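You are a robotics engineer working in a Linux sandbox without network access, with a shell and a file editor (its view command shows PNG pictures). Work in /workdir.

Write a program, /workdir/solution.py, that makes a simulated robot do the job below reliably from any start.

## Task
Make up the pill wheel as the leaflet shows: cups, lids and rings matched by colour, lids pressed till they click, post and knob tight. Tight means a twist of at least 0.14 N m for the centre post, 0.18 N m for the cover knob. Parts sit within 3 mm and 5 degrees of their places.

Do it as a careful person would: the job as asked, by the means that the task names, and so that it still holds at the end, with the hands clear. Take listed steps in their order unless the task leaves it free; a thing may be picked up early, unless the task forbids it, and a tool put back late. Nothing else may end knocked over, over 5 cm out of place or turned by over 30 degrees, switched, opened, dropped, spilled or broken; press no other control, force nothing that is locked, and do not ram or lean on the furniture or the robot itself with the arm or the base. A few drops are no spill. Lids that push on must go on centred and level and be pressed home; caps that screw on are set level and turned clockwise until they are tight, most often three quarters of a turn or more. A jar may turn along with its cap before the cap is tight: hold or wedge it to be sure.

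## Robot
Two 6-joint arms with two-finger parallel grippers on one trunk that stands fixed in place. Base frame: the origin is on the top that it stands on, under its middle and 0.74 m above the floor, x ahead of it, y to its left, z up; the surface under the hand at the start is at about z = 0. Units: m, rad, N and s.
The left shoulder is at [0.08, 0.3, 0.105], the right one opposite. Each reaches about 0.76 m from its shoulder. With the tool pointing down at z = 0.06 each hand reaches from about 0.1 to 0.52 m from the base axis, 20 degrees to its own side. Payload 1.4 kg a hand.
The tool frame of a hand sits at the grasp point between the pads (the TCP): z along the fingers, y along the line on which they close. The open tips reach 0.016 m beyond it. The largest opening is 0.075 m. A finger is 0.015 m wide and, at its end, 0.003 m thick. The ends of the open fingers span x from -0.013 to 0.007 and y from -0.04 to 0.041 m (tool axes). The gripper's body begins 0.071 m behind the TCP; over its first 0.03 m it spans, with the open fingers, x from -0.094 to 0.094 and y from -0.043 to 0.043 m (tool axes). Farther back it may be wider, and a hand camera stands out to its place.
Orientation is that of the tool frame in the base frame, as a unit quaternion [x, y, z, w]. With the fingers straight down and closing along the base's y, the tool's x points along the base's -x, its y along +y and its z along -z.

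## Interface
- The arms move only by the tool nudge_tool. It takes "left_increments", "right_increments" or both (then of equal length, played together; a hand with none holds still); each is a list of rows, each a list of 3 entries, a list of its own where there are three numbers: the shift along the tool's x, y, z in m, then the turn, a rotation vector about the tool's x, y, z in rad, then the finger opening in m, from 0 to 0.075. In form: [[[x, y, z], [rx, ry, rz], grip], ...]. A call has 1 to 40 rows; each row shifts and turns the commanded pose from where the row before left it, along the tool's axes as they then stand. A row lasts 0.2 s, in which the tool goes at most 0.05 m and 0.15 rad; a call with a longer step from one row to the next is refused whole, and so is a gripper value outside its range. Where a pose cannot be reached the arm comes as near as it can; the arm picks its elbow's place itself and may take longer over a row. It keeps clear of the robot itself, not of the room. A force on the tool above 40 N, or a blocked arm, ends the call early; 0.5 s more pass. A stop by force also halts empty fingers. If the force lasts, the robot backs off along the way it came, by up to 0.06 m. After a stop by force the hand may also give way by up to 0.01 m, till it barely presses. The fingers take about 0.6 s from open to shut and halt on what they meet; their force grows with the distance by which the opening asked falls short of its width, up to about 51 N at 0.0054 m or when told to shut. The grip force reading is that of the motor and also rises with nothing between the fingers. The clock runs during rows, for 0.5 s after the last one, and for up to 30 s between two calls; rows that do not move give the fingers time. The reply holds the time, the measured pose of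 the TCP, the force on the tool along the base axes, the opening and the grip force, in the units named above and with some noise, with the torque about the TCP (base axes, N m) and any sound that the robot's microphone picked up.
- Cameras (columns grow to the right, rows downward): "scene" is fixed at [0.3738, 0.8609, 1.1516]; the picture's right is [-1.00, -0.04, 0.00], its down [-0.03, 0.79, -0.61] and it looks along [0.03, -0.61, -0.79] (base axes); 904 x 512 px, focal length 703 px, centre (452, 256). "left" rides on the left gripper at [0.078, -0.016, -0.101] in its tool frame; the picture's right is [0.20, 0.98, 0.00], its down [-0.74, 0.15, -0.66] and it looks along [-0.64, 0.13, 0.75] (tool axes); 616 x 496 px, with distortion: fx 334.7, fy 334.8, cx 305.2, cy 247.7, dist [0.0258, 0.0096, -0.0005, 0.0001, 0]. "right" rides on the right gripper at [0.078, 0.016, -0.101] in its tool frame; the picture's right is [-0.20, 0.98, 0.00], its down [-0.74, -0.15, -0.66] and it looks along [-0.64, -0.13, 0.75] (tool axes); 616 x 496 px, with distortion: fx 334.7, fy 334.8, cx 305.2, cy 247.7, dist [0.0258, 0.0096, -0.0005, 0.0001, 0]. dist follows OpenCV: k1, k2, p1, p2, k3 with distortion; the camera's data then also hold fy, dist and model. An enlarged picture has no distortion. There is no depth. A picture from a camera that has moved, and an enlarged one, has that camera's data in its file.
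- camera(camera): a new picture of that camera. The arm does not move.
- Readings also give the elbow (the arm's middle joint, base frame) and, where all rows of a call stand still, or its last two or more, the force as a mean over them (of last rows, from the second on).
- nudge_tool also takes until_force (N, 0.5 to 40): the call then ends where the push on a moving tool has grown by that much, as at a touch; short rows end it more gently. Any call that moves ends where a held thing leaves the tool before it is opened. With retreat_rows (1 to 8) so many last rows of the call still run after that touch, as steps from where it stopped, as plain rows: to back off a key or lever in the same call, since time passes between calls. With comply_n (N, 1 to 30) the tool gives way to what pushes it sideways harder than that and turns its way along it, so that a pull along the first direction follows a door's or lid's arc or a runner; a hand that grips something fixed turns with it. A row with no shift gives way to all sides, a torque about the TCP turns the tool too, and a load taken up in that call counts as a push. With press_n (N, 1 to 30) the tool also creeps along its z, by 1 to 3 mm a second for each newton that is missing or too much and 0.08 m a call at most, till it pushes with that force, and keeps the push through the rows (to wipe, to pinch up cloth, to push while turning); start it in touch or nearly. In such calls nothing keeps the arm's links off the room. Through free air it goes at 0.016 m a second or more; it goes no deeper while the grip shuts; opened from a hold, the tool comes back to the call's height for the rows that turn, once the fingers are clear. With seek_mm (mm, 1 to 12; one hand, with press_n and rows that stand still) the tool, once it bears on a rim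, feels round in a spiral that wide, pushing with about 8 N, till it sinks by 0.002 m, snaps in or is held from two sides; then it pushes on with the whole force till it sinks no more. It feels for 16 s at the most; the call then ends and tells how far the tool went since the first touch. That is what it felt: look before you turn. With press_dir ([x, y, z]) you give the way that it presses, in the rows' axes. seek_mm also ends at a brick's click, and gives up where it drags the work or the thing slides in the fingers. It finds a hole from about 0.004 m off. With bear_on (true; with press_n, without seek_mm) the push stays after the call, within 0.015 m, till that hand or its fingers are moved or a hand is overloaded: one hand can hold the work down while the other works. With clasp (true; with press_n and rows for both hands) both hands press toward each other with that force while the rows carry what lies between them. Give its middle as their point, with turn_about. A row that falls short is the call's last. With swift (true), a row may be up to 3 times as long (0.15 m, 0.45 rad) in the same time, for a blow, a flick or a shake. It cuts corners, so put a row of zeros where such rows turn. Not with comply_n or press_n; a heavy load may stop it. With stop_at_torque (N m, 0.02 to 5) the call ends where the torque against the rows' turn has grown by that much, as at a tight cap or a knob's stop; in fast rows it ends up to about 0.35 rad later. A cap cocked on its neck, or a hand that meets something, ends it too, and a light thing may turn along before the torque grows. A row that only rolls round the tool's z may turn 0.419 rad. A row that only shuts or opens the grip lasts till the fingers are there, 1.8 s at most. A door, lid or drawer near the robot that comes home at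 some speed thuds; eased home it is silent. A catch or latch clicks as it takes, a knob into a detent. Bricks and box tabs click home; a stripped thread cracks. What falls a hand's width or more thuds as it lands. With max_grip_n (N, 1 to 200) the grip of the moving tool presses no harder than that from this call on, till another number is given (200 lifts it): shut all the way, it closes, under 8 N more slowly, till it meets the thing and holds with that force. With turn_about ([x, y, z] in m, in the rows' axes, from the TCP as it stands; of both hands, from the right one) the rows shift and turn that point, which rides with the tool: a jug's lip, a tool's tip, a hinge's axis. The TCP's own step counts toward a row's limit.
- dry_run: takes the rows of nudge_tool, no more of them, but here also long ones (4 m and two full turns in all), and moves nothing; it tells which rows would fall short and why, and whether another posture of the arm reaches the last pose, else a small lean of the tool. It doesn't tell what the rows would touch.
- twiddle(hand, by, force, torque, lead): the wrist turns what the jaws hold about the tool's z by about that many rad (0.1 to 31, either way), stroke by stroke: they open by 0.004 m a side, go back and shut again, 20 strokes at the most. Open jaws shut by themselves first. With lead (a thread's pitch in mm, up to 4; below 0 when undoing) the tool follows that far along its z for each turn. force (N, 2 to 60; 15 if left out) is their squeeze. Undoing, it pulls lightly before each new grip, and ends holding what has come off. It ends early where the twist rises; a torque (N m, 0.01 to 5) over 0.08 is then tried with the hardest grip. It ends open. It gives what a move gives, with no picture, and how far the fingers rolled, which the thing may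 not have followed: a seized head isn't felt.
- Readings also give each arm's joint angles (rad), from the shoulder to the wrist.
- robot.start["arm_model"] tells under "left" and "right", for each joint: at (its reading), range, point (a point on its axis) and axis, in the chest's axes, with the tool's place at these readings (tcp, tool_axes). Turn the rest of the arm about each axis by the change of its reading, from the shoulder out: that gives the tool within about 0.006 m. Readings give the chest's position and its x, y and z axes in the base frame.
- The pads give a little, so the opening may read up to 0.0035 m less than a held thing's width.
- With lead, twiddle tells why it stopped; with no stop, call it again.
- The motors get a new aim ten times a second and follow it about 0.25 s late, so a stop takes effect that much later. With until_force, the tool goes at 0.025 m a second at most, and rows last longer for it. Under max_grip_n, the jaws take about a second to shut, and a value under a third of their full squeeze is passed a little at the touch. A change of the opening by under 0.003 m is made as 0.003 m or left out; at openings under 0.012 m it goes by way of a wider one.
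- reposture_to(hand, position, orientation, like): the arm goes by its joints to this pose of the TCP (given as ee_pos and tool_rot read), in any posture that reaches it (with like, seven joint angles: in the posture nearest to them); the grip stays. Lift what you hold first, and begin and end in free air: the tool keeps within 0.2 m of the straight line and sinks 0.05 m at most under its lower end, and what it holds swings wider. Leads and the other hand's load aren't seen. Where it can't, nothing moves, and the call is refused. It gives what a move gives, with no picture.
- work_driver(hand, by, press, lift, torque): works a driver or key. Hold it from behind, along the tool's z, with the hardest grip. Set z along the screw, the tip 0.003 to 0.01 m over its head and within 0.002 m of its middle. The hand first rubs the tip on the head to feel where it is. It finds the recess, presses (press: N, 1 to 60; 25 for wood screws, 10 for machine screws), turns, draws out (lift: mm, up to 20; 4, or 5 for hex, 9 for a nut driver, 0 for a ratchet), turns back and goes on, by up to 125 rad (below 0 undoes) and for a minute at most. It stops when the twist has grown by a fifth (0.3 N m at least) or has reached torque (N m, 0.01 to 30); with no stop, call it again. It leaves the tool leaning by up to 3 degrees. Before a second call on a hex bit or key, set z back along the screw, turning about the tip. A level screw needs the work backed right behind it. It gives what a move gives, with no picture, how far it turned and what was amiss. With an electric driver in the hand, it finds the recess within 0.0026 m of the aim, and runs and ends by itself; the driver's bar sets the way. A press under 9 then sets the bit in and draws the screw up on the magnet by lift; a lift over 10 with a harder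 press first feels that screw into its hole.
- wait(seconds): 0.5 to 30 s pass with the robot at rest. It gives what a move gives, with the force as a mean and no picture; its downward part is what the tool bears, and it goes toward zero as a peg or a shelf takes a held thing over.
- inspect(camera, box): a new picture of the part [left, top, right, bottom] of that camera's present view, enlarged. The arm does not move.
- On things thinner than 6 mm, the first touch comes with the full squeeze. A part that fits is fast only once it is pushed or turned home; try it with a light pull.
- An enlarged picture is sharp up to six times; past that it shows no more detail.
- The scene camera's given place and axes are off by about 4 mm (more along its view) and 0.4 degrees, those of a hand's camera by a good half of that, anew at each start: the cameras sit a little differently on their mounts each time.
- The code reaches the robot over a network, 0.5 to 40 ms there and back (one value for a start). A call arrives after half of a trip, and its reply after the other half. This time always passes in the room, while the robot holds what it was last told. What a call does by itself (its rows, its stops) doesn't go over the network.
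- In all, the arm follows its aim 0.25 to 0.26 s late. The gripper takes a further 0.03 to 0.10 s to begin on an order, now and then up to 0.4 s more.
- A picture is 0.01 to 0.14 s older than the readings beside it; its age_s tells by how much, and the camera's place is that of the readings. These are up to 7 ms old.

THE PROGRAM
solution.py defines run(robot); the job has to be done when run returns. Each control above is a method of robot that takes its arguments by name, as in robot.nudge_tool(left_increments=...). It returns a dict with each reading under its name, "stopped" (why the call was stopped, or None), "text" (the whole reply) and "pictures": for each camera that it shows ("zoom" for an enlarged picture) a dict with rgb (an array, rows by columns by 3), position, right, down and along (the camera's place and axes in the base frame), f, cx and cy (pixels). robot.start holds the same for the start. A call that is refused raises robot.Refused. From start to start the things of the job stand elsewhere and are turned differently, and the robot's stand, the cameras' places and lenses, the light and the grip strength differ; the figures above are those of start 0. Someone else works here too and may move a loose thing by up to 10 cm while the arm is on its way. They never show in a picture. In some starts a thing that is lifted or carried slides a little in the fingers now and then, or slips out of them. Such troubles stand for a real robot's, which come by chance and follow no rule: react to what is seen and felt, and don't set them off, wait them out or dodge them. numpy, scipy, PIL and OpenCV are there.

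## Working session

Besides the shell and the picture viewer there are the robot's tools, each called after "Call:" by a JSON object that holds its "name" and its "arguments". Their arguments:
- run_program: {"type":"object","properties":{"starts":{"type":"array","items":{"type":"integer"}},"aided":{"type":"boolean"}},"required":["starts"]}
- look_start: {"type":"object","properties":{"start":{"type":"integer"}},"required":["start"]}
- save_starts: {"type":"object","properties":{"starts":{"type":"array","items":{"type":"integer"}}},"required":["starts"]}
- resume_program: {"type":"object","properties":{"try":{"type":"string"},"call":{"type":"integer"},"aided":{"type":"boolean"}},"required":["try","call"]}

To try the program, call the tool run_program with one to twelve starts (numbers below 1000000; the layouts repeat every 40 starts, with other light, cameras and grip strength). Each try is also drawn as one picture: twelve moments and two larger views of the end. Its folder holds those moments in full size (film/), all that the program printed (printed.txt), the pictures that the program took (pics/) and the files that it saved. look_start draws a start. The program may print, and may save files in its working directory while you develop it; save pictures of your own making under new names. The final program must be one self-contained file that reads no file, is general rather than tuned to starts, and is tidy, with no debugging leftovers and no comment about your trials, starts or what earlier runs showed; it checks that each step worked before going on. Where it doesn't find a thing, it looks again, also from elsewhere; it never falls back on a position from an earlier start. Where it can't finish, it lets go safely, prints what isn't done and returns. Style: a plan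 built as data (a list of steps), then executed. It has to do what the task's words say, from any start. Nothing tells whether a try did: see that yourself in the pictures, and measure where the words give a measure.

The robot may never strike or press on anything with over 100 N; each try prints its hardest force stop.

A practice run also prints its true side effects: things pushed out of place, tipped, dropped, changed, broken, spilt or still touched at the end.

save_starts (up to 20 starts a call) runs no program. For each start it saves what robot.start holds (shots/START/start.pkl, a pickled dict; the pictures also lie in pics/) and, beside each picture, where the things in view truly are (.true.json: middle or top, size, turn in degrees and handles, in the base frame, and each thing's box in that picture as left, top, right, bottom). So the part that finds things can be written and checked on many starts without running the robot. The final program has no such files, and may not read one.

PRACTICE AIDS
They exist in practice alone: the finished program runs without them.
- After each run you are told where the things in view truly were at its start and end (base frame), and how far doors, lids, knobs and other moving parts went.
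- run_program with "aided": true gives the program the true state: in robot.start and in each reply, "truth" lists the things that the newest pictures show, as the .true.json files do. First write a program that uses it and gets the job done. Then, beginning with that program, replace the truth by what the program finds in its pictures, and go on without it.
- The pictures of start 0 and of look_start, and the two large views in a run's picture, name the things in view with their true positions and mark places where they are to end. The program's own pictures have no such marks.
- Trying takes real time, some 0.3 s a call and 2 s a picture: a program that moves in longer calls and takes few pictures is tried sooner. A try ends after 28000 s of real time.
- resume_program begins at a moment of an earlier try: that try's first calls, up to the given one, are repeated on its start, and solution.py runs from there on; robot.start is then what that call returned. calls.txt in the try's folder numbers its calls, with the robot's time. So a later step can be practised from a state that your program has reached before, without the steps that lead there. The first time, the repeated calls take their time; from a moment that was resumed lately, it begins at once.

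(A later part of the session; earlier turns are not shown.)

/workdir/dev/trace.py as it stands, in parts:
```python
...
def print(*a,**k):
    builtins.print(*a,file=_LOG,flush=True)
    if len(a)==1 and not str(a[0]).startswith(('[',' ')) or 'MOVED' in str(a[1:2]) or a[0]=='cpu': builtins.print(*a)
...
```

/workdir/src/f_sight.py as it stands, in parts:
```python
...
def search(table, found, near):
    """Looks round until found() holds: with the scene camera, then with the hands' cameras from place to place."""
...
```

```bash
cd /workdir && cat dev/ms.py dev/far.py dev/x_cont.py; sed -n 1,200p dev/mock.py | head -80
```

```text
import sys; sys.path.insert(0,'/workdir/dev')
from sh import *
ims=[]
for a in sys.argv[2:]:
    run,_,cs=a.partition(':'); P=pics(run+'/' if False else run)
    for c in cs.split(','):
        lo,_,hi=c.partition('-')
        for n in sorted(P):
            if int(lo.rstrip('z'))<=n<=int((hi or lo).rstrip('z')) and (not c.endswith('z') or 'zoom' in P[n]):
                im=np.array(Image.open(P[n]).convert('RGB')); k=616/im.shape[1]; im=cv2.resize(im,None,fx=k,fy=k,interpolation=cv2.INTER_AREA)[:496]
                im=np.vstack([im,np.zeros((496-len(im),616,3),np.uint8)]); cv2.putText(im,f"{run[9:]}:{n}",(8,28),0,0.9,(255,0,0),2); ims.append(im)
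cols=int(sys.argv[1]); ims+=[ims[0]*0]*(-len(ims)%cols)
S=np.vstack([np.hstack(ims[i:i+cols]) for i in range(0,len(ims),cols)])
if S.shape[1]>1400: k=1400/S.shape[1]; S=cv2.resize(S,None,fx=k,fy=k,interpolation=cv2.INTER_AREA)
Image.fromarray(S).save('/workdir/view/a.png')
import sys; sys.argv=sys.argv[:1]; exec(open('/workdir/dev/mock.py').read().split("if __name__")[0])
st=eval(open('/workdir/runs/041_start3039/ck_green_lid.txt').read())
table=build(39); arm=table.left; arm.errors=np.array(st['arms'][0]['errors']); print(arm.errors*1000)
c=table.cover; print(c.pose.p, span(c.pose.p,arm.root))
yaw=bearing(c.pose.p-arm.root)
for higher in (0,0.002,0.004,0.007,0.009):
  for pitch in np.arange(1.04,1.3,0.03):
    g=grasp_pose(c,c.pose,yaw,pitch,higher); h,f,u=arm_balls(arm,g,0.05); m=np.vstack([h,f]); low=(m[:,2]-m[:,3])
    print(higher,'%.2f'%pitch,'res %.3f'%arm.reserve(g),'elbow %.2f'%arm.joints(g)[2],'low %.1f'%(low.min()*1000),low.argmin(),len(h),'target %.1f'%(1000*gap_to_pillars(m,np.array(c.pillars(c.pose)))), merit(arm,Room(table,arm,c,c.pose),g,0.048))
for n in range(40):
    p=LAY[n]['cover'][0]; d=span(p,arm.root)
    if d>0.66: print(n,'%.3f'%d, '%.3f'%span(p,table.right.root),np.round(p,3))
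def _run(robot):
    table=restore(robot,CK)
    for c in table.cups.values(): table.lose(c)
    print(carry_out(table,[(find_all,None,'find')]))
    _report(None,table)
    print([a[2] for a in carry_out(table,assembly(table)[2:9])])
import sys,time,io,contextlib
import glob,json,pickle
exec(''.join(open(f).read() for f in sorted(glob.glob('/workdir/src/*.py'))))
np.set_printoptions(precision=2,suppress=True,linewidth=170)
LAY=pickle.load(open('/workdir/dev/layouts.pkl','rb'))
class R:
    Refused=RuntimeError
    def dry_run(s,**k): STATE['dry']=STATE.get('dry',0)+1; assert 0<len(list(k.values())[0])<=40; return {'text':''}
    def __init__(s,n): s.start=pickle.load(open(f'/workdir/shots/{n}/start.pkl','rb'))
LOG=[]; STATE={}
def play(self,rows,**o):
    table=STATE['table']; room=Room(table,self,right_now=True) if len(rows)>6 and STATE.get('go') else None
    for sh,rv,g in rows:
        self.reading=self.reading@Pose(turn(rv),np.array(sh))
        if self.reserve(self.pose)<0.005: STATE['limit']=STATE.get('limit',0)+1
        if room is not None:
            c=room.at(self.pose,self.gap,None if self.load is None else self.hold@self.load.shell); STATE['clear']=min(STATE.get('clear',1),c)
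        if self.load is not None and self.load.kind=='cup': STATE['tilt']=max(STATE.get('tilt',0),(self.pose@self.hold).tilt)
    STATE['rows']=STATE.get('rows',0)+len(rows); self.opening=self.gap
    return 'stop_at_torque' in o
Arm.play=play; Arm.grips=lambda s,t:True; Arm.look=lambda s,*a,**k:None
def press(self,force,depth=0.012,**o):
    t=self.load; self.clicked|=force>10
    if t is not None:
        P=self.pose@self.hold; table=STATE['table']
        z=(table.wheel@table.seat(t))[2]+(ENTRY if span(P.p,table.wheel@table.seat(t))>0.004 else REST)[t.kind] if span(P.p,table.wheel.p)<0.08 else (0 if P.tilt<0.4 else t.width/2)
        self.reading=self.reading.shifted(UP*(z-P.p[2]))
Arm.press=press
pinpoint=lambda v,t,g,h=():(g,1.0); seen_in_hand=lambda a:None; track_wheel=lambda t,a:True; examine=lambda t,h:None; survey=lambda t,e:None
find_leaflet=lambda *a:None; height_on_axis=lambda table,t:STATE.get('h',0.0); check_seat=lambda *a:None
_take=take
def take(table,arm,thing,way):
    r=Room(table,arm,thing,thing.pose); g=grasp_pose(thing,thing.pose,*way)
    LOG.append(f"{thing.paint[:3]}{thing.kind[:3]}:{arm.side[0]}{np.degrees(way[1]):.0f}/{r.at(g,thing.width+2*LEEWAY)*1000:.0f}"); _take(table,arm,thing,way)
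_go=go
def go(table,arm,goal):
    STATE['go']=True
    try: _go(table,arm,goal)
    finally: STATE['go']=False
def build(n,seed=None):
    L=LAY[n]; table=Table(R(n)); STATE.clear(); STATE['table']=table; LOG.clear()
    table.wheel=standing(*L['wheel']); table.leaflet=standing(*L['leaflet'])
    for t in table.things:
        p,a=L[str(t)]; t.pose=standing(p) if a is None else lying(t,p,a); table.ground.append(list(p[:2]))
    for a in table.arms: a.calibrated=True
    return table
def shove(table,rng,which):
    for _ in range(200):
        d=rng.uniform(0.05,0.1)*heading(rng.uniform(0,7)); t=None if which=='wheel' else which
        p=(table.wheel.p if t is None else t.middle)+d; rad=0.1 if t is None else t.radius
        w=table.wheel
        if t is None: table.wheel=None
        P=table.pillars(without=t); table.wheel=w
        if (np.linalg.norm(P[:,:2]-p[:2],axis=1)-P[:,2]).min()>rad+0.01 and table.gap_to_leaflet(np.array([[p[0],p[1],0,rad]]))>0.01 and span(p,table.left.root)<0.75:
            if t is None: table.wheel=w.shifted(d)
            else: t.pose=t.pose.shifted(d)
            return d
def one(arg):
    n,mode=arg; t0=time.time(); table=build(n); rng=np.random.default_rng(n+1000*len(mode)); out=io.StringIO()
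    if mode.startswith('wheel'): shove(table,rng,'wheel')
    with contextlib.redirect_stdout(out):
        try:
            table.scene.look=lambda:None; look_round(table,None); LOG.append('start:x0/%.0f'%(STATE['clear']*1000))
            undone=carry_out(table,assembly(table))
        except Trouble as e: print('EXC',e); undone=[1]
    msgs=sorted(set(l for l in out.getvalue().split('\n') if l and 'height' not in l))
    hard=[l for l in LOG if int(l.split('/')[1])<9 or abs(int(l.split(':')[1][1:].split('/')[0]))>45]
    return f"{n:2d} {'FAIL' if undone else 'ok  '} r={span(table.wheel.p,table.left.root):.2f} takes={len(LOG)} rows={STATE['rows']} dry={STATE.get('dry')} clear={STATE.get('clear',1)*1000:.0f} tilt={np.degrees(STATE.get('tilt',0)):.0f} lim={STATE.get('limit',0)} {time.time()-t0:.0f}s {' '.join(hard)} {msgs or ''}"
if __name__=='__main__':
    from multiprocessing import Pool
    mode=sys.argv[1]; ns=[int(a) for a in sys.argv[2:]] or range(40)
    with Pool(2) as p:
        for l in p.imap(one,[(n,mode) for n in ns]): print(l,flush=True)
```

```bash
cd /workdir && sed -n 130,145p runs/047_start3145/trace.txt | cut -c1-260; sed -n 966,984p runs/047_start3124/calls.txt | cut -c1-200; python dev/ms.py 3 047_start3124:968-985 047_start3145:495-496 047_start3145:516-516
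```

```text
[ 486  664.5s]     -> touch purple cup [0.6 0. ] at [0.54 0.04 0.2 ]
[ 490  667.2s]    -> height -0.1 truth [[0.014, 0.042], 0]
[ 490  667.2s] place yellow cup
[ 492  667.2s]  take left yellow cup (0.0299 0.9800 0.0040)
[ 495  676.6s]     -> pin yellow cup shift [7.12 1.19 4.62] share 0.89 hollow 0.51
[ 503  684.4s]     -> lower gap 10 res 0.10 [[9,-1,4],[-1,1,-1],[2,0,1],[-3,0,0],[1,0,-1],[-7,-1,-3],[1,1,0],[-1,0,0]]
put the yellow cup in its ring: the fingers missed the yellow cup
[ 504  688.7s] recover
[ 507  692.9s]  find_all None
[ 507  692.9s]   search [0.77 0.32 0.  ]
[ 510  692.9s]    -> missing []
[ 510  692.9s] place yellow cup
[ 513  692.9s]  take left yellow cup (0.0305 1.0100 0.0070)
[ 516  699.2s]     -> pin yellow cup shift [10.76  0.81  4.61] share 0.89 hollow 0.51
put the yellow cup in its ring: the yellow cup has to be taken another way
[ 516  699.2s] recover
966 1111.8 s dry_run
967 1115.1 s nudge_tool
968 1115.1 s inspect
969 1116.5 s nudge_tool
970 1117.5 s nudge_tool
971 1118.4 s nudge_tool
972 1119.3 s nudge_tool
973 1120.3 s nudge_tool
974 1121.2 s nudge_tool
975 1122.1 s nudge_tool
976 1123.0 s nudge_tool
977 1123.9 s nudge_tool
978 1124.9 s nudge_tool
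979 1127.8 s nudge_tool
980 1129.1 s nudge_tool
981 1130.4 s nudge_tool
982 1130.4 s camera
983 1130.6 s inspect
984 1131.0 s camera
```

View /workdir/view/a.png

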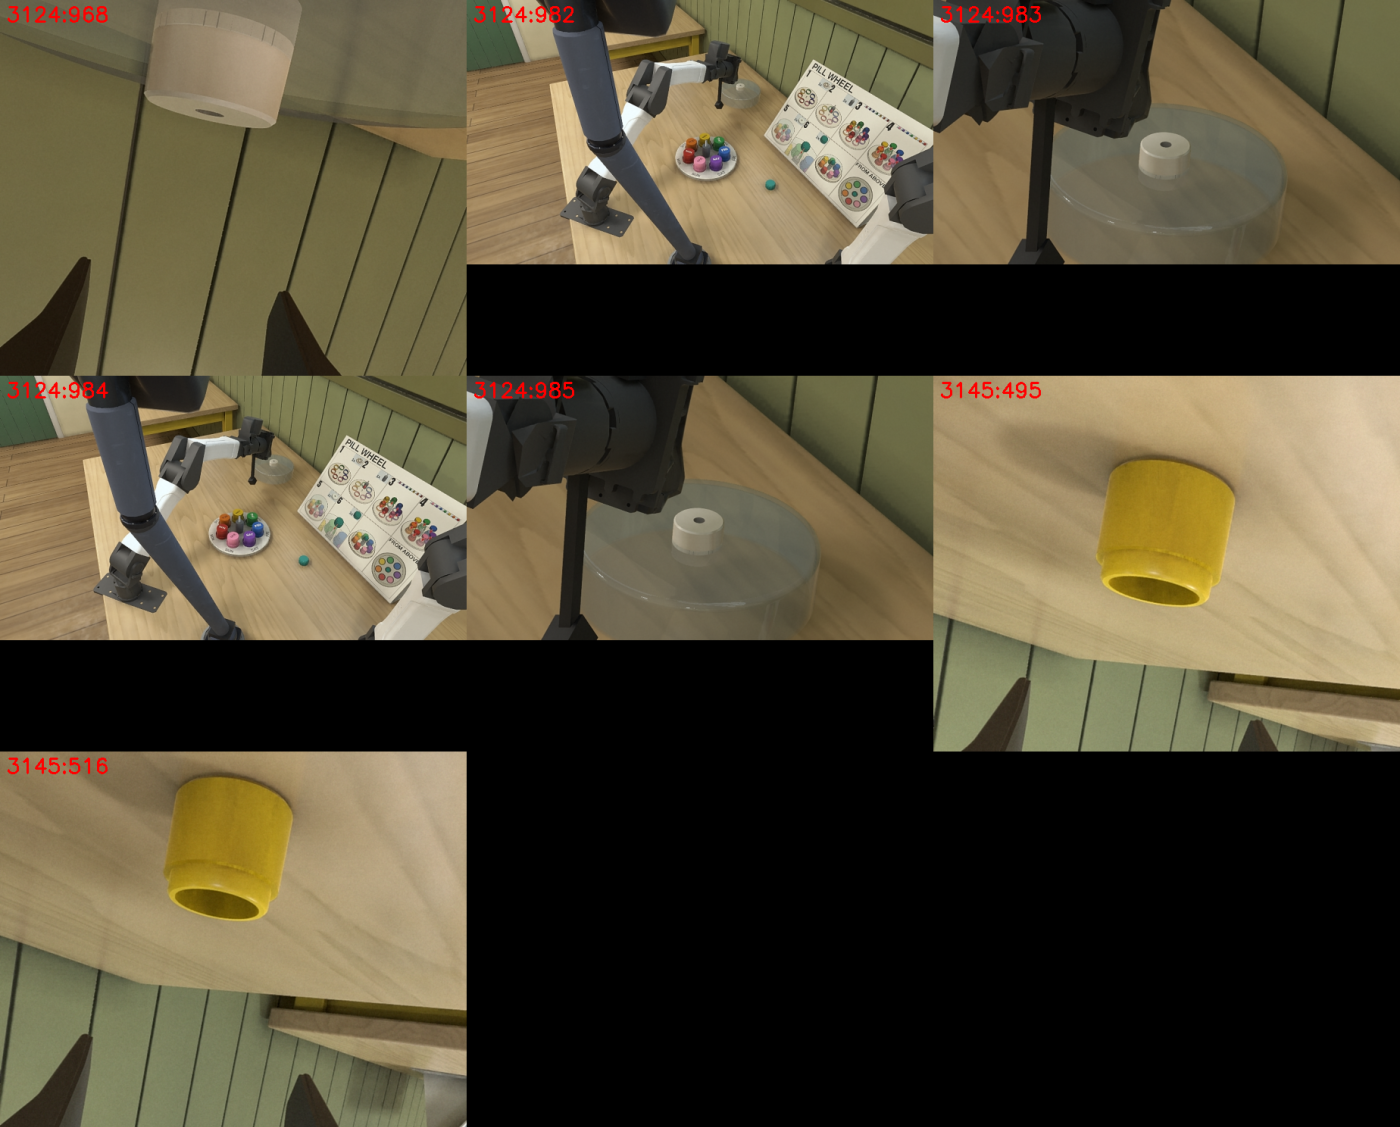

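```bash
cd /workdir && cat > dev/steep.py <<'EOF'
import re,glob,sys
for f in sorted(sum((glob.glob(f'/workdir/runs/{p}*/trace.txt') for p in sys.argv[1:]),[])):
    L=[l for l in open(f) if 'dolly' not in l]
    for i,l in enumerate(L):
        m=re.search(r'take (left|right) (.*) \((\S+) (\S+) (\S+)\)',l)
        if m and float(m[4])>0.65 and 'post' not in m[2]:
            out=[]
            for k in L[i+1:i+6]:
                if 'pin' in k and 'shift' in k: out.append(re.search(r'shift (\[.*\])',k)[1])
                elif 'lower gap' in k: out.append(re.search(r'res \S+',k)[0])
                elif ' open ' in k: out.append(k[k.index('open'):].strip()); break
                elif not k.startswith('['): out.append(k.strip().split(':')[-1]); break
            print(f.split('/')[3],l[1:5],m[1][0],m[2],m[4],m[5],*out)
EOF
python dev/steep.py 03 04 | cut -c1-190 | awk '{print}' | tail -90
```

```text
034_start1023  521 l yellow cup 0.7000 0.0000 [-0.18  0.82  2.92] res 0.23 open 0.0339 seen [ 0.39  0.09 -0.58]
034_start1023  576 l green cup 0.8000 0.0000 [-0.3  -1.22  4.22] res 0.22 open 0.0335 seen [-0.08 -0.09 -0.27]
034_start1023  977 l cover 1.1300 0.0000 [-11.56  -4.5    4.28] res 0.23 open 0.0328 seen False
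034_start1047  473 l red cup 0.7000 0.0000 [-13.21 -15.21  -4.33]  the red cup is not where it was
034_start1047  616 l yellow cup 0.7000 0.0000 [4.79 4.08 4.31] res 0.10 open 0.0343 seen [ 0.58  0.1  -0.79]
034_start1047 1006 l cover 1.0700 0.0000 [-2.35  2.39  1.76] res 0.19 open 0.0324 seen False
034_start1071  653 l yellow cup 0.7000 0.0000 [ 0.2  -2.67 -0.58] res 0.24 open 0.0334 seen [ 0.11  0.07 -0.35]
034_start1071 1141 l cover 1.1900 0.0040 [-14.99   2.07   2.11]  the cover is not where it was
034_start1071 1149 l cover 1.1900 0.0040 [-20.77  -0.4    0.47]  the cover is not where it was
034_start1071 1158 l cover 1.1900 0.0040 [-24.36   0.3    1.41] res 0.26  the fingers missed the cover
034_start1071 1173 l cover 1.2200 0.0070 [-16.91   1.47   1.82]  the cover is not where it was
034_start1071 1181 l cover 1.1900 0.0040 [-16.94   5.9    1.15]  the cover is not where it was
035_start1022  535 l yellow cup 0.8000 0.0000 [ 0.54  7.13 -0.26] res 0.20 open 0.0338 seen [-0.62  0.16  0.81]
035_start1022  919 l cover 1.0100 0.0000 [-0.87  5.23 -0.42] res 0.17 open 0.0332 seen False
035_start1023  491 l yellow cup 0.7000 0.0000 [-0.03  0.54  2.86] res 0.23 open 0.0335 seen [ 0.42 -0.08 -0.58]
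035_start1023  550 l green cup 0.8000 0.0000 [-1.29 -0.12  3.81] res 0.23 open 0.0339 seen [-0.13 -0.03 -0.36]
035_start1023  950 l cover 1.0700 0.0000 [-5.24  0.16  3.89] res 0.18 open 0.0328 seen False
035_start1071  622 l yellow cup 0.7000 0.0000 [ 4.8  -4.21 -1.24] res 0.24 open 0.0334 seen [-0.24  0.    0.34]
035_start1071 1069 l cover 1.1900 0.0040 [ 7.34  0.12 -0.31] res 0.08 open 0.0322 seen False
035_start2000 1018 l cover 1.0400 0.0000 [-6.13  5.59  2.31] res 0.20 open 0.0324 seen False
035_start2002  556 l green cup 0.8000 0.0000 [-4.52 -0.3   4.1 ] res 0.23 open 0.0338 seen [ 0.01  0.17 -0.22]
035_start2002  986 l cover 0.8600 0.0000 [-0.72  5.32  3.91] res 0.15 open 0.0331 seen [ 0.79  0.1  -1.2 ]
035_start2004  934 l cover 1.2200 0.0070 [-1.09 -0.11  2.  ] res 0.17 open 0.0322 seen False
035_start2005  547 l green cup 0.8000 0.0000 [1.9  5.45 1.49] res 0.19 open 0.034 seen [-0.79  0.07  0.99]
035_start2005  601 l yellow cup 0.8900 0.0000 [ 5.92  6.91 -0.6 ] res 0.14 open 0.034 seen [ 0.12 -0.04 -0.12]
035_start2005 1013 l cover 1.2200 0.0070 [3.11 2.92 1.29] res 0.15 open 0.0323 seen False
035_start2006  354 r orange cup 0.7000 0.0000 [1.95 0.78 1.49] res 0.19 open 0.034 seen [-0.01  0.5  -0.09]
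039_start2011 1020 l cover 1.0700 0.0000 [-1.51  1.18  2.12] res 0.18 open 0.0324 seen False
039_start2013  964 l cover 1.0700 0.0000 [-1.24 17.83  4.67] res 0.17 open 0.0332 seen False
039_start2015  682 l yellow cup 0.8600 0.0000 [-1.47  1.03  4.42] res 0.19 open 0.0341 seen [-0.02  0.29 -0.07]
039_start2015 1073 l cover 1.2200 0.0070 [19.04 -3.75  4.74]  the cover is not where it was
039_start2015 1082 l cover 1.2200 0.0070 [-5.77 -0.81  7.14] res 0.10 open 0.0322 seen False
039_start2017  601 l green cup 0.8900 0.0000 [2.48 5.34 0.76] res 0.16 open 0.0333 seen [-0.74  0.08  0.98]
039_start2017  993 l cover 1.0700 0.0000 [1.24 3.78 1.03] res 0.17 open 0.0329 seen False
039_start2020  920 l cover 0.9800 0.0000 [0.05 3.27 1.29] res 0.18 open 0.0328 seen False
039_start2021  527 l yellow cup 0.8000 0.0000 [1.18 1.62 2.95] res 0.26  the hand does not get down to the yellow cup
039_start2021  541 l yellow cup 0.8900 0.0000 [-1.27 -0.91  0.9 ] res 0.17 open 0.0342 seen [-0.03 -0.02  0.12]
039_start2021  949 l cover 0.8900 0.0000 [0.47 1.78 3.11] res 0.16 open 0.0328 seen [ 0.61  0.13 -0.93]
039_start2024  493 l yellow cup 0.7000 0.0000 [-2.54  4.28  1.13] res 0.22 open 0.0343 seen [ 0.34 -0.07 -0.43]
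039_start2024  909 l cover 1.1900 0.0040 [-1.4   6.09  1.6 ] res 0.17 open 0.0323 seen False
039_start2025  527 l yellow cup 0.9800 0.0040 [ 4.72 -1.74  3.41] res 0.09 open 0.034 seen [ 0.45 -0.05 -0.69]
039_start2025  581 l green cup 1.0100 0.0090 [ 2.72 -1.09  3.81] res 0.11 open 0.0331 seen [ 1.24 -0.04 -1.87]
039_start2025  994 l cover 1.2200 0.0070 [-0.7   0.92  1.43] res 0.17 open 0.0321 seen False
041_start3007  617 l yellow cup 0.8000 0.0000 [-2.37  1.31  2.53] res 0.26 open 0.0344 seen [ 0.07  0.08 -0.2 ]
041_start3007 1078 l cover 1.0700 0.0000 [-4.2   2.28  2.08] res 0.18 open 0.0328 seen False
041_start3039  792 l yellow cup 0.8000 0.0000 [1.49 3.27 2.95] res 0.20 open 0.0342 seen [-0.09  0.02 -0.02]
041_start3039 1254 l green lid 0.7000 0.0000 [-1.42  0.8   4.36] res 0.34 open 0.0353 seen [-0.25 -0.16  0.28]
041_start3039 1327 l cover 1.2500 0.0090 [1.87 3.05 2.65] res 0.14  the fingers missed the cover
041_start3039 1339 l cover 1.2200 0.0070 [20.45 -2.15  2.86]  the cover has to be taken another way
046_start3007  503 r orange cup 0.7800 0.0000 [1.54 1.02 1.11] res 0.56 open 0.0336 seen False
046_start3007  701 r pink cup 0.7800 0.0000 [ 0.87 -0.94  0.62] res 0.47 open 0.0336 seen [-0.03  0.2   1.28]
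047_start3124  965 l cover 1.2050 0.0040 [-14.56  -2.74   5.22] res 0.18  the fingers missed the cover
047_start3125  629 l green cup 0.8000 0.0000 [1.29 3.58 2.83] res 0.18 open 0.034 seen [ 0.37 -0.08 -0.73]
047_start3125  690 l yellow cup 0.9500 0.0000 [-7.35 -0.76  2.98] res 0.20 open 0.034 seen [ 0.42 -0.16 -0.63]
047_start3125 1087 l cover 1.2050 0.0040 [-8.48  4.33  3.17] res 0.13 open 0.0326 seen False
047_start3127  612 l yellow cup 0.8000 0.0000 [-0.13  2.12  2.31] res 0.26 open 0.0343 seen [-0.13  0.15  0.08]
047_start3127 1025 l cover 1.0700 0.0000 [-0.62  1.5   2.92] res 0.17 open 0.0324 seen [ 0.36 -0.16 -0.54]
047_start3135  613 l yellow cup 0.8300 0.0000 [ 1.9  -0.51  2.86] res 0.14 open 0.0341 seen [-0.15  0.07  0.1 ]
047_start3135 1048 l cover 1.2350 0.0070 [-9.45 -3.16  9.12] res 0.11 open 0.0322 seen False
047_start3144  600 l yellow cup 0.7000 0.0000 [-4.47  3.27  3.04] res 0.21 open 0.0342 seen [ 0.63 -0.09 -0.86]
047_start3144 1036 l cover 1.2050 0.0040 [-6.96  3.63  1.57] res 0.20 open 0.0324 seen False
047_start3145  492 l yellow cup 0.9800 0.0040 [7.12 1.19 4.62] res 0.10  the fingers missed the yellow cup
047_start3145  513 l yellow cup 1.0100 0.0070 [10.76  0.81  4.61]  the yellow cup has to be taken another way
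047_start3151 1095 l cover 1.2050 0.0040 [ 1.22  3.59 -0.24] res 0.12 open 0.0332 seen False
047_start3156  567 l green cup 0.7000 0.0000 [0. 0. 0.]  the green cup is not where it was
047_start3156  629 l yellow cup 0.7000 0.0000 [3.42 3.81 3.78] res 0.15 open 0.0344 seen [ 0.66  0.08 -0.97]
047_start3156 1005 l cover 0.8000 0.0000 [2.94 1.58 2.8 ] res 0.18 open 0.0326 seen [ 0.3  -0.21 -0.46]
047_start3159  526 l yellow cup 0.8000 0.0000 [-0.01  1.36  5.02] res 0.19 open 0.0342 seen [-0.15  0.1  -0.33]
047_start3159  892 l green lid 0.7000 0.0000 [-2.12  3.33  5.31] res 0.28 open 0.0353 seen [-0.28  0.07  0.34]
047_start3159  961 l cover 1.2050 0.0040 [-5.14  2.16  5.07] res 0.09 open 0.0324 seen False
```

```bash
cd /workdir && for s in 3124 3125 3135 3144 3151 3159 3127; do echo $s $(grep -m1 "cover: off" runs/047_start$s/trace.txt) ; grep -A6 "take left cover" runs/047_start$s/trace.txt | grep -E "pin cover|cover: off" | head -2 | cut -c1-150; done; cat dev/off.py; cat dev/sh.py | head -40
```

```text
3124 cover: off [16.06 4.82 -0.9 ] tilt 0/0
[ 968 1115.1s]     -> pin cover shift [-14.56  -2.74   5.22] share 0.83 hollow 0.99
3125 cover: off [-11.85 4.43 -0.83] tilt 0/0
[1090 1422.0s]     -> pin cover shift [-8.48  4.33  3.17] share 0.71 hollow 0.99
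[1099 1431.6s]    -> cover: off [ -4.87   3.22 -15.18] tilt 0/0 open 0.0326 seen False
3135 cover: off [22. 15. -1.36] tilt 0/0
[1051 1278.2s]     -> pin cover shift [-9.45 -3.16  9.12] share 0.60 hollow 0.99
[1063 1290.6s]    -> cover: off [ 19.68   9.07 -13.25] tilt 0/1 open 0.0322 seen False
3144 cover: off [18.36 4.61 -1. ] tilt 0/0
[1039 1180.8s]     -> pin cover shift [-6.96  3.63  1.57] share 0.78 hollow 0.99
[1052 1194.0s]    -> cover: off [ 16.4    3.93 -16.39] tilt 0/1 open 0.0324 seen False
3151 cover: off [-2.23 3.44 -1.52] tilt 0/0
[1098 1269.5s]     -> pin cover shift [ 1.22  3.59 -0.24] share 0.70 hollow 0.99
[1107 1278.8s]    -> cover: off [  5.22   3.01 -16.84] tilt 0/0 open 0.0332 seen False
3159 cover: off [ 11.99 -11.51 -0.57] tilt 0/0
[ 964 1211.7s]     -> pin cover shift [-5.14  2.16  5.07] share 0.75 hollow 0.99
[ 979 1227.5s]    -> cover: off [ 11.96 -13.52  -8.63] tilt 0/0 open 0.0324 seen False
3127 cover: off [ 0.17 -8.3 -0.53] tilt 0/0
[1028 1234.1s]     -> pin cover shift [-0.62  1.5   2.92] share 0.86 hollow 0.99
[1037 1243.7s]    -> cover: off [  7.55  -7.8  -10.61] tilt 0/0 open 0.0324 seen [ 0.36 -0.16 -0.54]
"""Offline helpers: load a run's checkpoint and pictures."""
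import sys,glob,json,pickle,os
sys.path.insert(0,'/workdir/dev')
from sh import pics
from PIL import Image
exec(''.join(open(f).read() for f in sorted(glob.glob('/workdir/src/*.py'))+['/workdir/dev/aid.py']))
def loadpic(f):
    d=json.load(open(f.replace('.png','.json'))); d['rgb']=np.array(Image.open(f).convert('RGB')); return d
class Fake:
    Refused=RuntimeError
    def dry_run(s,**k): return {'text':''}
    def __init__(s,n): s.start=pickle.load(open(f'/workdir/shots/{n%40}/start.pkl','rb'))
def table_of(run,ck):
    st=eval(open(f'/workdir/runs/{run}/ck_{ck}.txt').read())
    table=Table(Fake(int(run.split('start')[1]))); table.wheel=pose_in(st['wheel']); table.leaflet=pose_in(st['leaflet'])
    for t,(p,f) in zip(table.things,st['things']): t.pose=pose_in(p); t.fitted=f
    table.ground=st['ground']
    for a,d in zip(table.arms,st['arms']):
        a.errors=np.array(d['errors']); a.calibrated=d['cal']; a.gap=d['gap']; a.load=None if d['load'] is None else table.things[d['load']]; a.hold=pose_in(d['hold']); a.mount=pose_in(d['mount']); a.mount_shift=np.array(d['shift'])
    return table
def view_of(arm,f):
    v=View(loadpic(f),arm.camera.gains); arm.reading=v.pose@arm.mount.inverse(); v.pose=arm.pose@arm.lens(arm.errors); return v
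def overlay(view,solids,pose,label=''):
    im=cv2.resize((view.rgb*255).astype(np.uint8),None,fx=1.1,fy=1.1)
    for paint,points in solids:
        spots,px,nm=outline(view,pose,points); off=edge_offsets(view,paint,px,nm,2.5)
        for u,o in zip(px,off):
            if np.abs(u).max()<3000: cv2.circle(im,tuple(np.round((u+0.5)*1.1-0.5).astype(int).tolist()),1,(0,255,0) if abs(o)<1+0.00025*view.scale(pose.p) else (0,0,0) if np.isnan(o) else (255,255,255),-1)
    cv2.putText(im,label,(8,28),0,0.9,(255,0,0),2); return im
def sheet(ims,cols=2):
    h,w=ims[0].shape[:2]; ims=[cv2.resize(i,(w,h)) for i in ims]; ims+=[ims[0]*0]*(-len(ims)%cols)
    S=np.vstack([np.hstack(ims[i:i+cols]) for i in range(0,len(ims),cols)])
    if S.shape[1]>1400: k=1400/S.shape[1]; S=cv2.resize(S,None,fx=k,fy=k,interpolation=cv2.INTER_AREA)
    Image.fromarray(S).save('/workdir/view/a.png')
def fits(run): return pickle.load(open(f'/workdir/runs/{run}/fits.pkl','rb'))
def view_for(P,f):
    v=View(loadpic(P[f['n']]),*f['gains']); v.pose=pose_in(f['cam']); return v
import sys,glob,os,numpy as np,cv2
from PIL import Image
def pics(run):
    d=f'/workdir/runs/{run}'
    calls=[int(l.split()[0]) for l in open(d+'/calls.txt') if l.split() and l.split()[-1] in('camera','inspect')]
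    files=[f for f in sorted(glob.glob(d+'/pics/*.png'),key=lambda f:int(os.path.basename(f).split('_')[0])) if not os.path.basename(f).startswith('000')]
    if len(calls)!=len(files): print('count mismatch',len(calls),len(files))
    return dict(zip(calls[::-1],files[::-1]))
if __name__=='__main__':
    P=pics(sys.argv[1]); cols=int(sys.argv[2]); ims=[]; want=[]
    for a in sys.argv[3:]:
        lo,_,hi=a.partition('-'); want+=[n for n in sorted(P) if int(lo)<=n<=int(hi or lo)]
    for n in want:
        im=np.array(Image.open(P[n]).convert('RGB')); k=616/im.shape[1]; im=cv2.resize(im,None,fx=k,fy=k,interpolation=cv2.INTER_AREA)[:496]
        im=np.vstack([im,np.zeros((496-len(im),616,3),np.uint8)]); cv2.putText(im,str(n),(8,28),0,0.9,(255,0,0),2); ims.append(im)
    ims+=[ims[0]*0]*(-len(ims)%cols)
    S=np.vstack([np.hstack(ims[i:i+cols]) for i in range(0,len(ims),cols)])
    if S.shape[1]>1500: k=1500/S.shape[1]; S=cv2.resize(S,None,fx=k,fy=k,interpolation=cv2.INTER_AREA)
    Image.fromarray(S).save('/workdir/view/a.png')
```

```bash
cd /workdir && grep -v dolly runs/047_start3135/trace.txt | awk '/place knob/{f=1} f' | head -50 | cut -c1-220; echo; grep -v dolly runs/047_start3135/trace.txt | awk '/screw_tight post/{f=1} f' | head -14 | cut -c1-220; echo; grep -v dolly runs/047_start3123/trace.txt | awk '/place blue lid/{f=1} f' | head -30 | cut -c1-220; grep -m1 "blue lid" runs/047_start3123/trace.txt
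```

```text
[1107 1338.0s] place knob
[1111 1348.3s]  take right knob (0.5105 0.0000 0.0000)
[1114 1355.1s]     -> pin knob shift [-0.89  0.31 -0.07] share 0.80 hollow 0.95
[1119 1360.1s]     -> lower gap 10 res 0.43 [[0,-2,-1],[0,-1,-1],[-2,0,1],[1,1,1],[1,0,-1]]
[1122 1363.5s]    -> knob: off [ 8.77 11.01 -0.22] tilt 0/0 open 0.0289 seen [ 0.26  0.14 -0.26]
[1122 1363.5s]  set_down right P[0. 0. 0.]t0
[1133 1381.0s]  take left knob (-0.9571 0.0000 0.0000)
[1136 1388.9s]     -> pin knob shift [ 3.3  -0.06  0.52] share 0.91 hollow 0.85
[1142 1394.6s]     -> lower gap 10 res 0.21 [[-1,-1,0],[1,-1,0],[-2,-1,-3],[1,1,3],[1,0,1],[0,-1,-2]]
[1145 1398.0s]    -> knob: off [-44.44 102.88   0.52] tilt 0/0 open 0.0291 seen [ 0.68  0.02 -0.73]
[1145 1398.0s]  set_on knob
[1162 1417.7s]     -> touch knob [0.  4.5] at [0.09 5.28 7.57]
[1169 1424.2s]     -> touch knob [0.6 0. ] at [-0.16  0.86  5.61]
[1174 1428.0s]    -> height 5.2 truth [[0.0, 0.018], 0]
[1174 1428.0s] screw_tight knob
[1179 1439.5s]    -> stroke z 95.4 -> 93.1 off 0.2 wheel 116.8 -0.01 [-0.1, -0.1, 10.0] 0.0288 False
[1187 1459.7s]    -> stroke z 96.8 -> 94.3 off 1.0 wheel 116.9 0.05 [0.7, -0.9, 10.5] 0.029 False
[1196 1481.2s]    -> stroke z 96.2 -> 93.3 off 1.0 wheel 116.8 0.05 [1.5, -0.1, 10.0] 0.0287 False
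[1204 1501.9s]    -> stroke z 95.9 -> 93.3 off 0.8 wheel 116.6 0.02 [1.1, -0.9, 9.4] 0.0289 False
[1211 1521.7s]    -> stroke z 94.7 -> 92.3 off 2.4 wheel 116.5 0.04 [4.6, -3.9, 13.6] 0.0291 False
[1219 1542.5s]    -> stroke z 97.0 -> 94.6 off 1.0 wheel 116.0 0.1 [7.2, -5.2, 12.9] 0.0291 False
[1228 1564.0s]    -> stroke z 95.8 -> 92.9 off 1.7 wheel 116.0 0.05 [0.5, -0.5, 10.3] 0.029 False
[1236 1585.3s]    -> stroke z 97.2 -> 94.8 off 1.7 wheel 116.0 0.08 [-0.6, 0.0, 7.9] 0.0288 False
[1244 1606.3s]    -> stroke z 96.6 -> 94.0 off 0.3 wheel 116.0 0.01 [0.1, -0.5, 11.3] 0.0289 False
[1251 1626.1s]    -> stroke z 95.1 -> 92.2 off 1.9 wheel 115.2 0.3 [0.9, -2.0, 13.6] 0.0291 False
[1254 1628.5s]    MOVED pill wheel base [0.429, 0.097, 0.013] [0.408, 0.095, 0.013]
[1254 1628.5s]    MOVED red pill cup [0.405, 0.15, 0.028] [0.38, 0.146, 0.028] -171.0 -166.0 0
[1254 1628.5s]    MOVED orange pill cup [0.455, 0.149, 0.028] [0.429, 0.149, 0.028] -38.0 -33.0 0
[1254 1628.5s]    MOVED yellow pill cup [0.486, 0.109, 0.028] [0.464, 0.112, 0.028] -12.0 -7.0 0
[1254 1628.5s]    MOVED pink pill cup [0.373, 0.111, 0.028] [0.351, 0.104, 0.028] -159.0 -154.0 0
[1255 1635.7s]    -> track failed
screw the knob tight: the wheel is not where it was
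[1255 1635.7s] recover
[1257 1638.1s] screw_tight knob
[1259 1639.2s]    -> track failed
screw the knob tight: the wheel is not where it was
[1259 1639.2s] recover
[1260 1640.5s] screw_tight knob
[1262 1641.4s]    -> track failed
screw the knob tight: the wheel is not where it was
[1262 1641.4s] recover
[1263 1642.5s] screw_tight knob
[1265 1643.5s]    -> track failed
screw the knob tight: the wheel is not where it was
[1265 1643.5s] recover
[1266 1644.6s] screw_tight knob
[1268 1645.6s]    -> track failed
screw the knob tight: the wheel is not where it was
[1268 1645.6s] recover
[1269 1646.7s] screw_tight knob

[ 257  328.4s] screw_tight post
[ 261  341.8s]    -> stroke z 54.3 -> 52.1 off 3.2 wheel 136.2 0.04 [-1.9, 1.2, 9.8] 0.0249 False
[ 269  363.1s]    -> stroke z 56.0 -> 53.8 off 7.6 wheel 134.5 0.03 [-0.7, -1.4, 9.5] 0.0251 False
[ 277  384.9s]    -> stroke z 54.6 -> 52.5 off 6.0 wheel 130.5 0.0 [1.2, -2.2, 10.7] 0.0248 False
[ 286  406.8s]    -> stroke z 55.9 -> 53.8 off 3.8 wheel 128.1 0.01 [-2.9, 1.9, 8.8] 0.0249 False
[ 295  428.8s]    -> stroke z 54.1 -> 52.4 off 1.4 wheel 126.3 0.03 [0.1, -1.3, 11.6] 0.0251 False
[ 303  449.3s]    -> stroke z 55.2 -> 53.1 off 1.4 wheel 126.1 0.04 [3.4, -3.0, 12.4] 0.0249 False
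[ 311  469.2s]    stopped: stopped in row 22 (left hand): the torque grew by the amount asked; the commanded pose is now the measured one
[ 311  469.2s]    -> stroke z 54.2 -> 54.5 off 5.6 wheel 124.7 0.04 [-3.0, 2.4, -0.4] 0.0246 True
[ 320  482.1s]    stopped: stopped in row 3 (left hand): the torque grew by the amount asked; the commanded pose is now the measured one
[ 320  482.1s]    -> stroke z 54.7 -> 54.6 off 4.8 wheel 124.3 -0.05 [-6.2, 4.2, -0.4] 0.0246 True
[ 325  485.8s]    -> height -1.0 truth [[0.014, 0.082], 0]
[ 325  485.8s] place blue cup
[ 329  485.8s]  take left blue cup (0.0903 0.0000 0.0000)

[ 923 1203.7s] place blue lid
[ 930 1214.2s]    -> barred right [ -39.4  -261.14   20.64] 110 14
set the blue lid on: no hand can take the blue lid
[ 930 1214.2s] recover
[ 930 1214.2s] place blue lid
[ 935 1214.2s]    -> barred right [ -39.4  -261.14   20.64] 110 14
set the blue lid on: no hand can take the blue lid
[ 935 1214.2s] recover
[ 935 1214.2s] place blue lid
[ 940 1214.2s]    -> barred right [ -39.4  -261.14   20.64] 110 14
set the blue lid on: no hand can take the blue lid
[ 940 1214.2s] recover
[ 940 1214.2s] place blue lid
[ 945 1214.2s]    -> barred right [ -39.4  -261.14   20.64] 110 14
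set the blue lid on: no hand can take the blue lid
[ 945 1214.2s] recover
[ 945 1214.2s] place blue lid
[ 950 1214.2s]    -> barred right [ -39.4  -261.14   20.64] 110 14
set the blue lid on: no hand can take the blue lid
[ 950 1214.2s] recover
[ 950 1214.2s] place blue lid
[ 955 1214.2s]    -> barred right [ -39.4  -261.14   20.64] 110 14
set the blue lid on: no hand can take the blue lid
Not done: set the blue lid on, press the blue lid home, put the cover on, set the knob on, screw the knob tight
cpu 220 calls 955 time 1214.2
       blue lid: off [-1.63  1.62 -0.27] tilt 0/0
```

```bash
cd /workdir && sed -n 1236,1258p runs/047_start3135/calls.txt; python dev/ms.py 3 047_start3135:1238-1259
```

```text
1236 1585.3 s nudge_tool
1237 1586.4 s nudge_tool
1238 1588.2 s nudge_tool
1239 1595.3 s nudge_tool
1240 1595.3 s camera
1241 1596.5 s nudge_tool
1242 1597.4 s nudge_tool
1243 1598.8 s nudge_tool
1244 1606.3 s nudge_tool
1245 1607.5 s nudge_tool
1246 1608.8 s nudge_tool
1247 1615.9 s nudge_tool
1248 1616.0 s camera
1249 1617.2 s nudge_tool
1250 1618.5 s nudge_tool
1251 1626.1 s nudge_tool
1252 1627.2 s nudge_tool
1253 1628.5 s nudge_tool
1254 1635.7 s nudge_tool
1255 1635.7 s camera
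1256 1637.2 s nudge_tool
1257 1638.1 s nudge_tool
1258 1639.2 s nudge_tool
```

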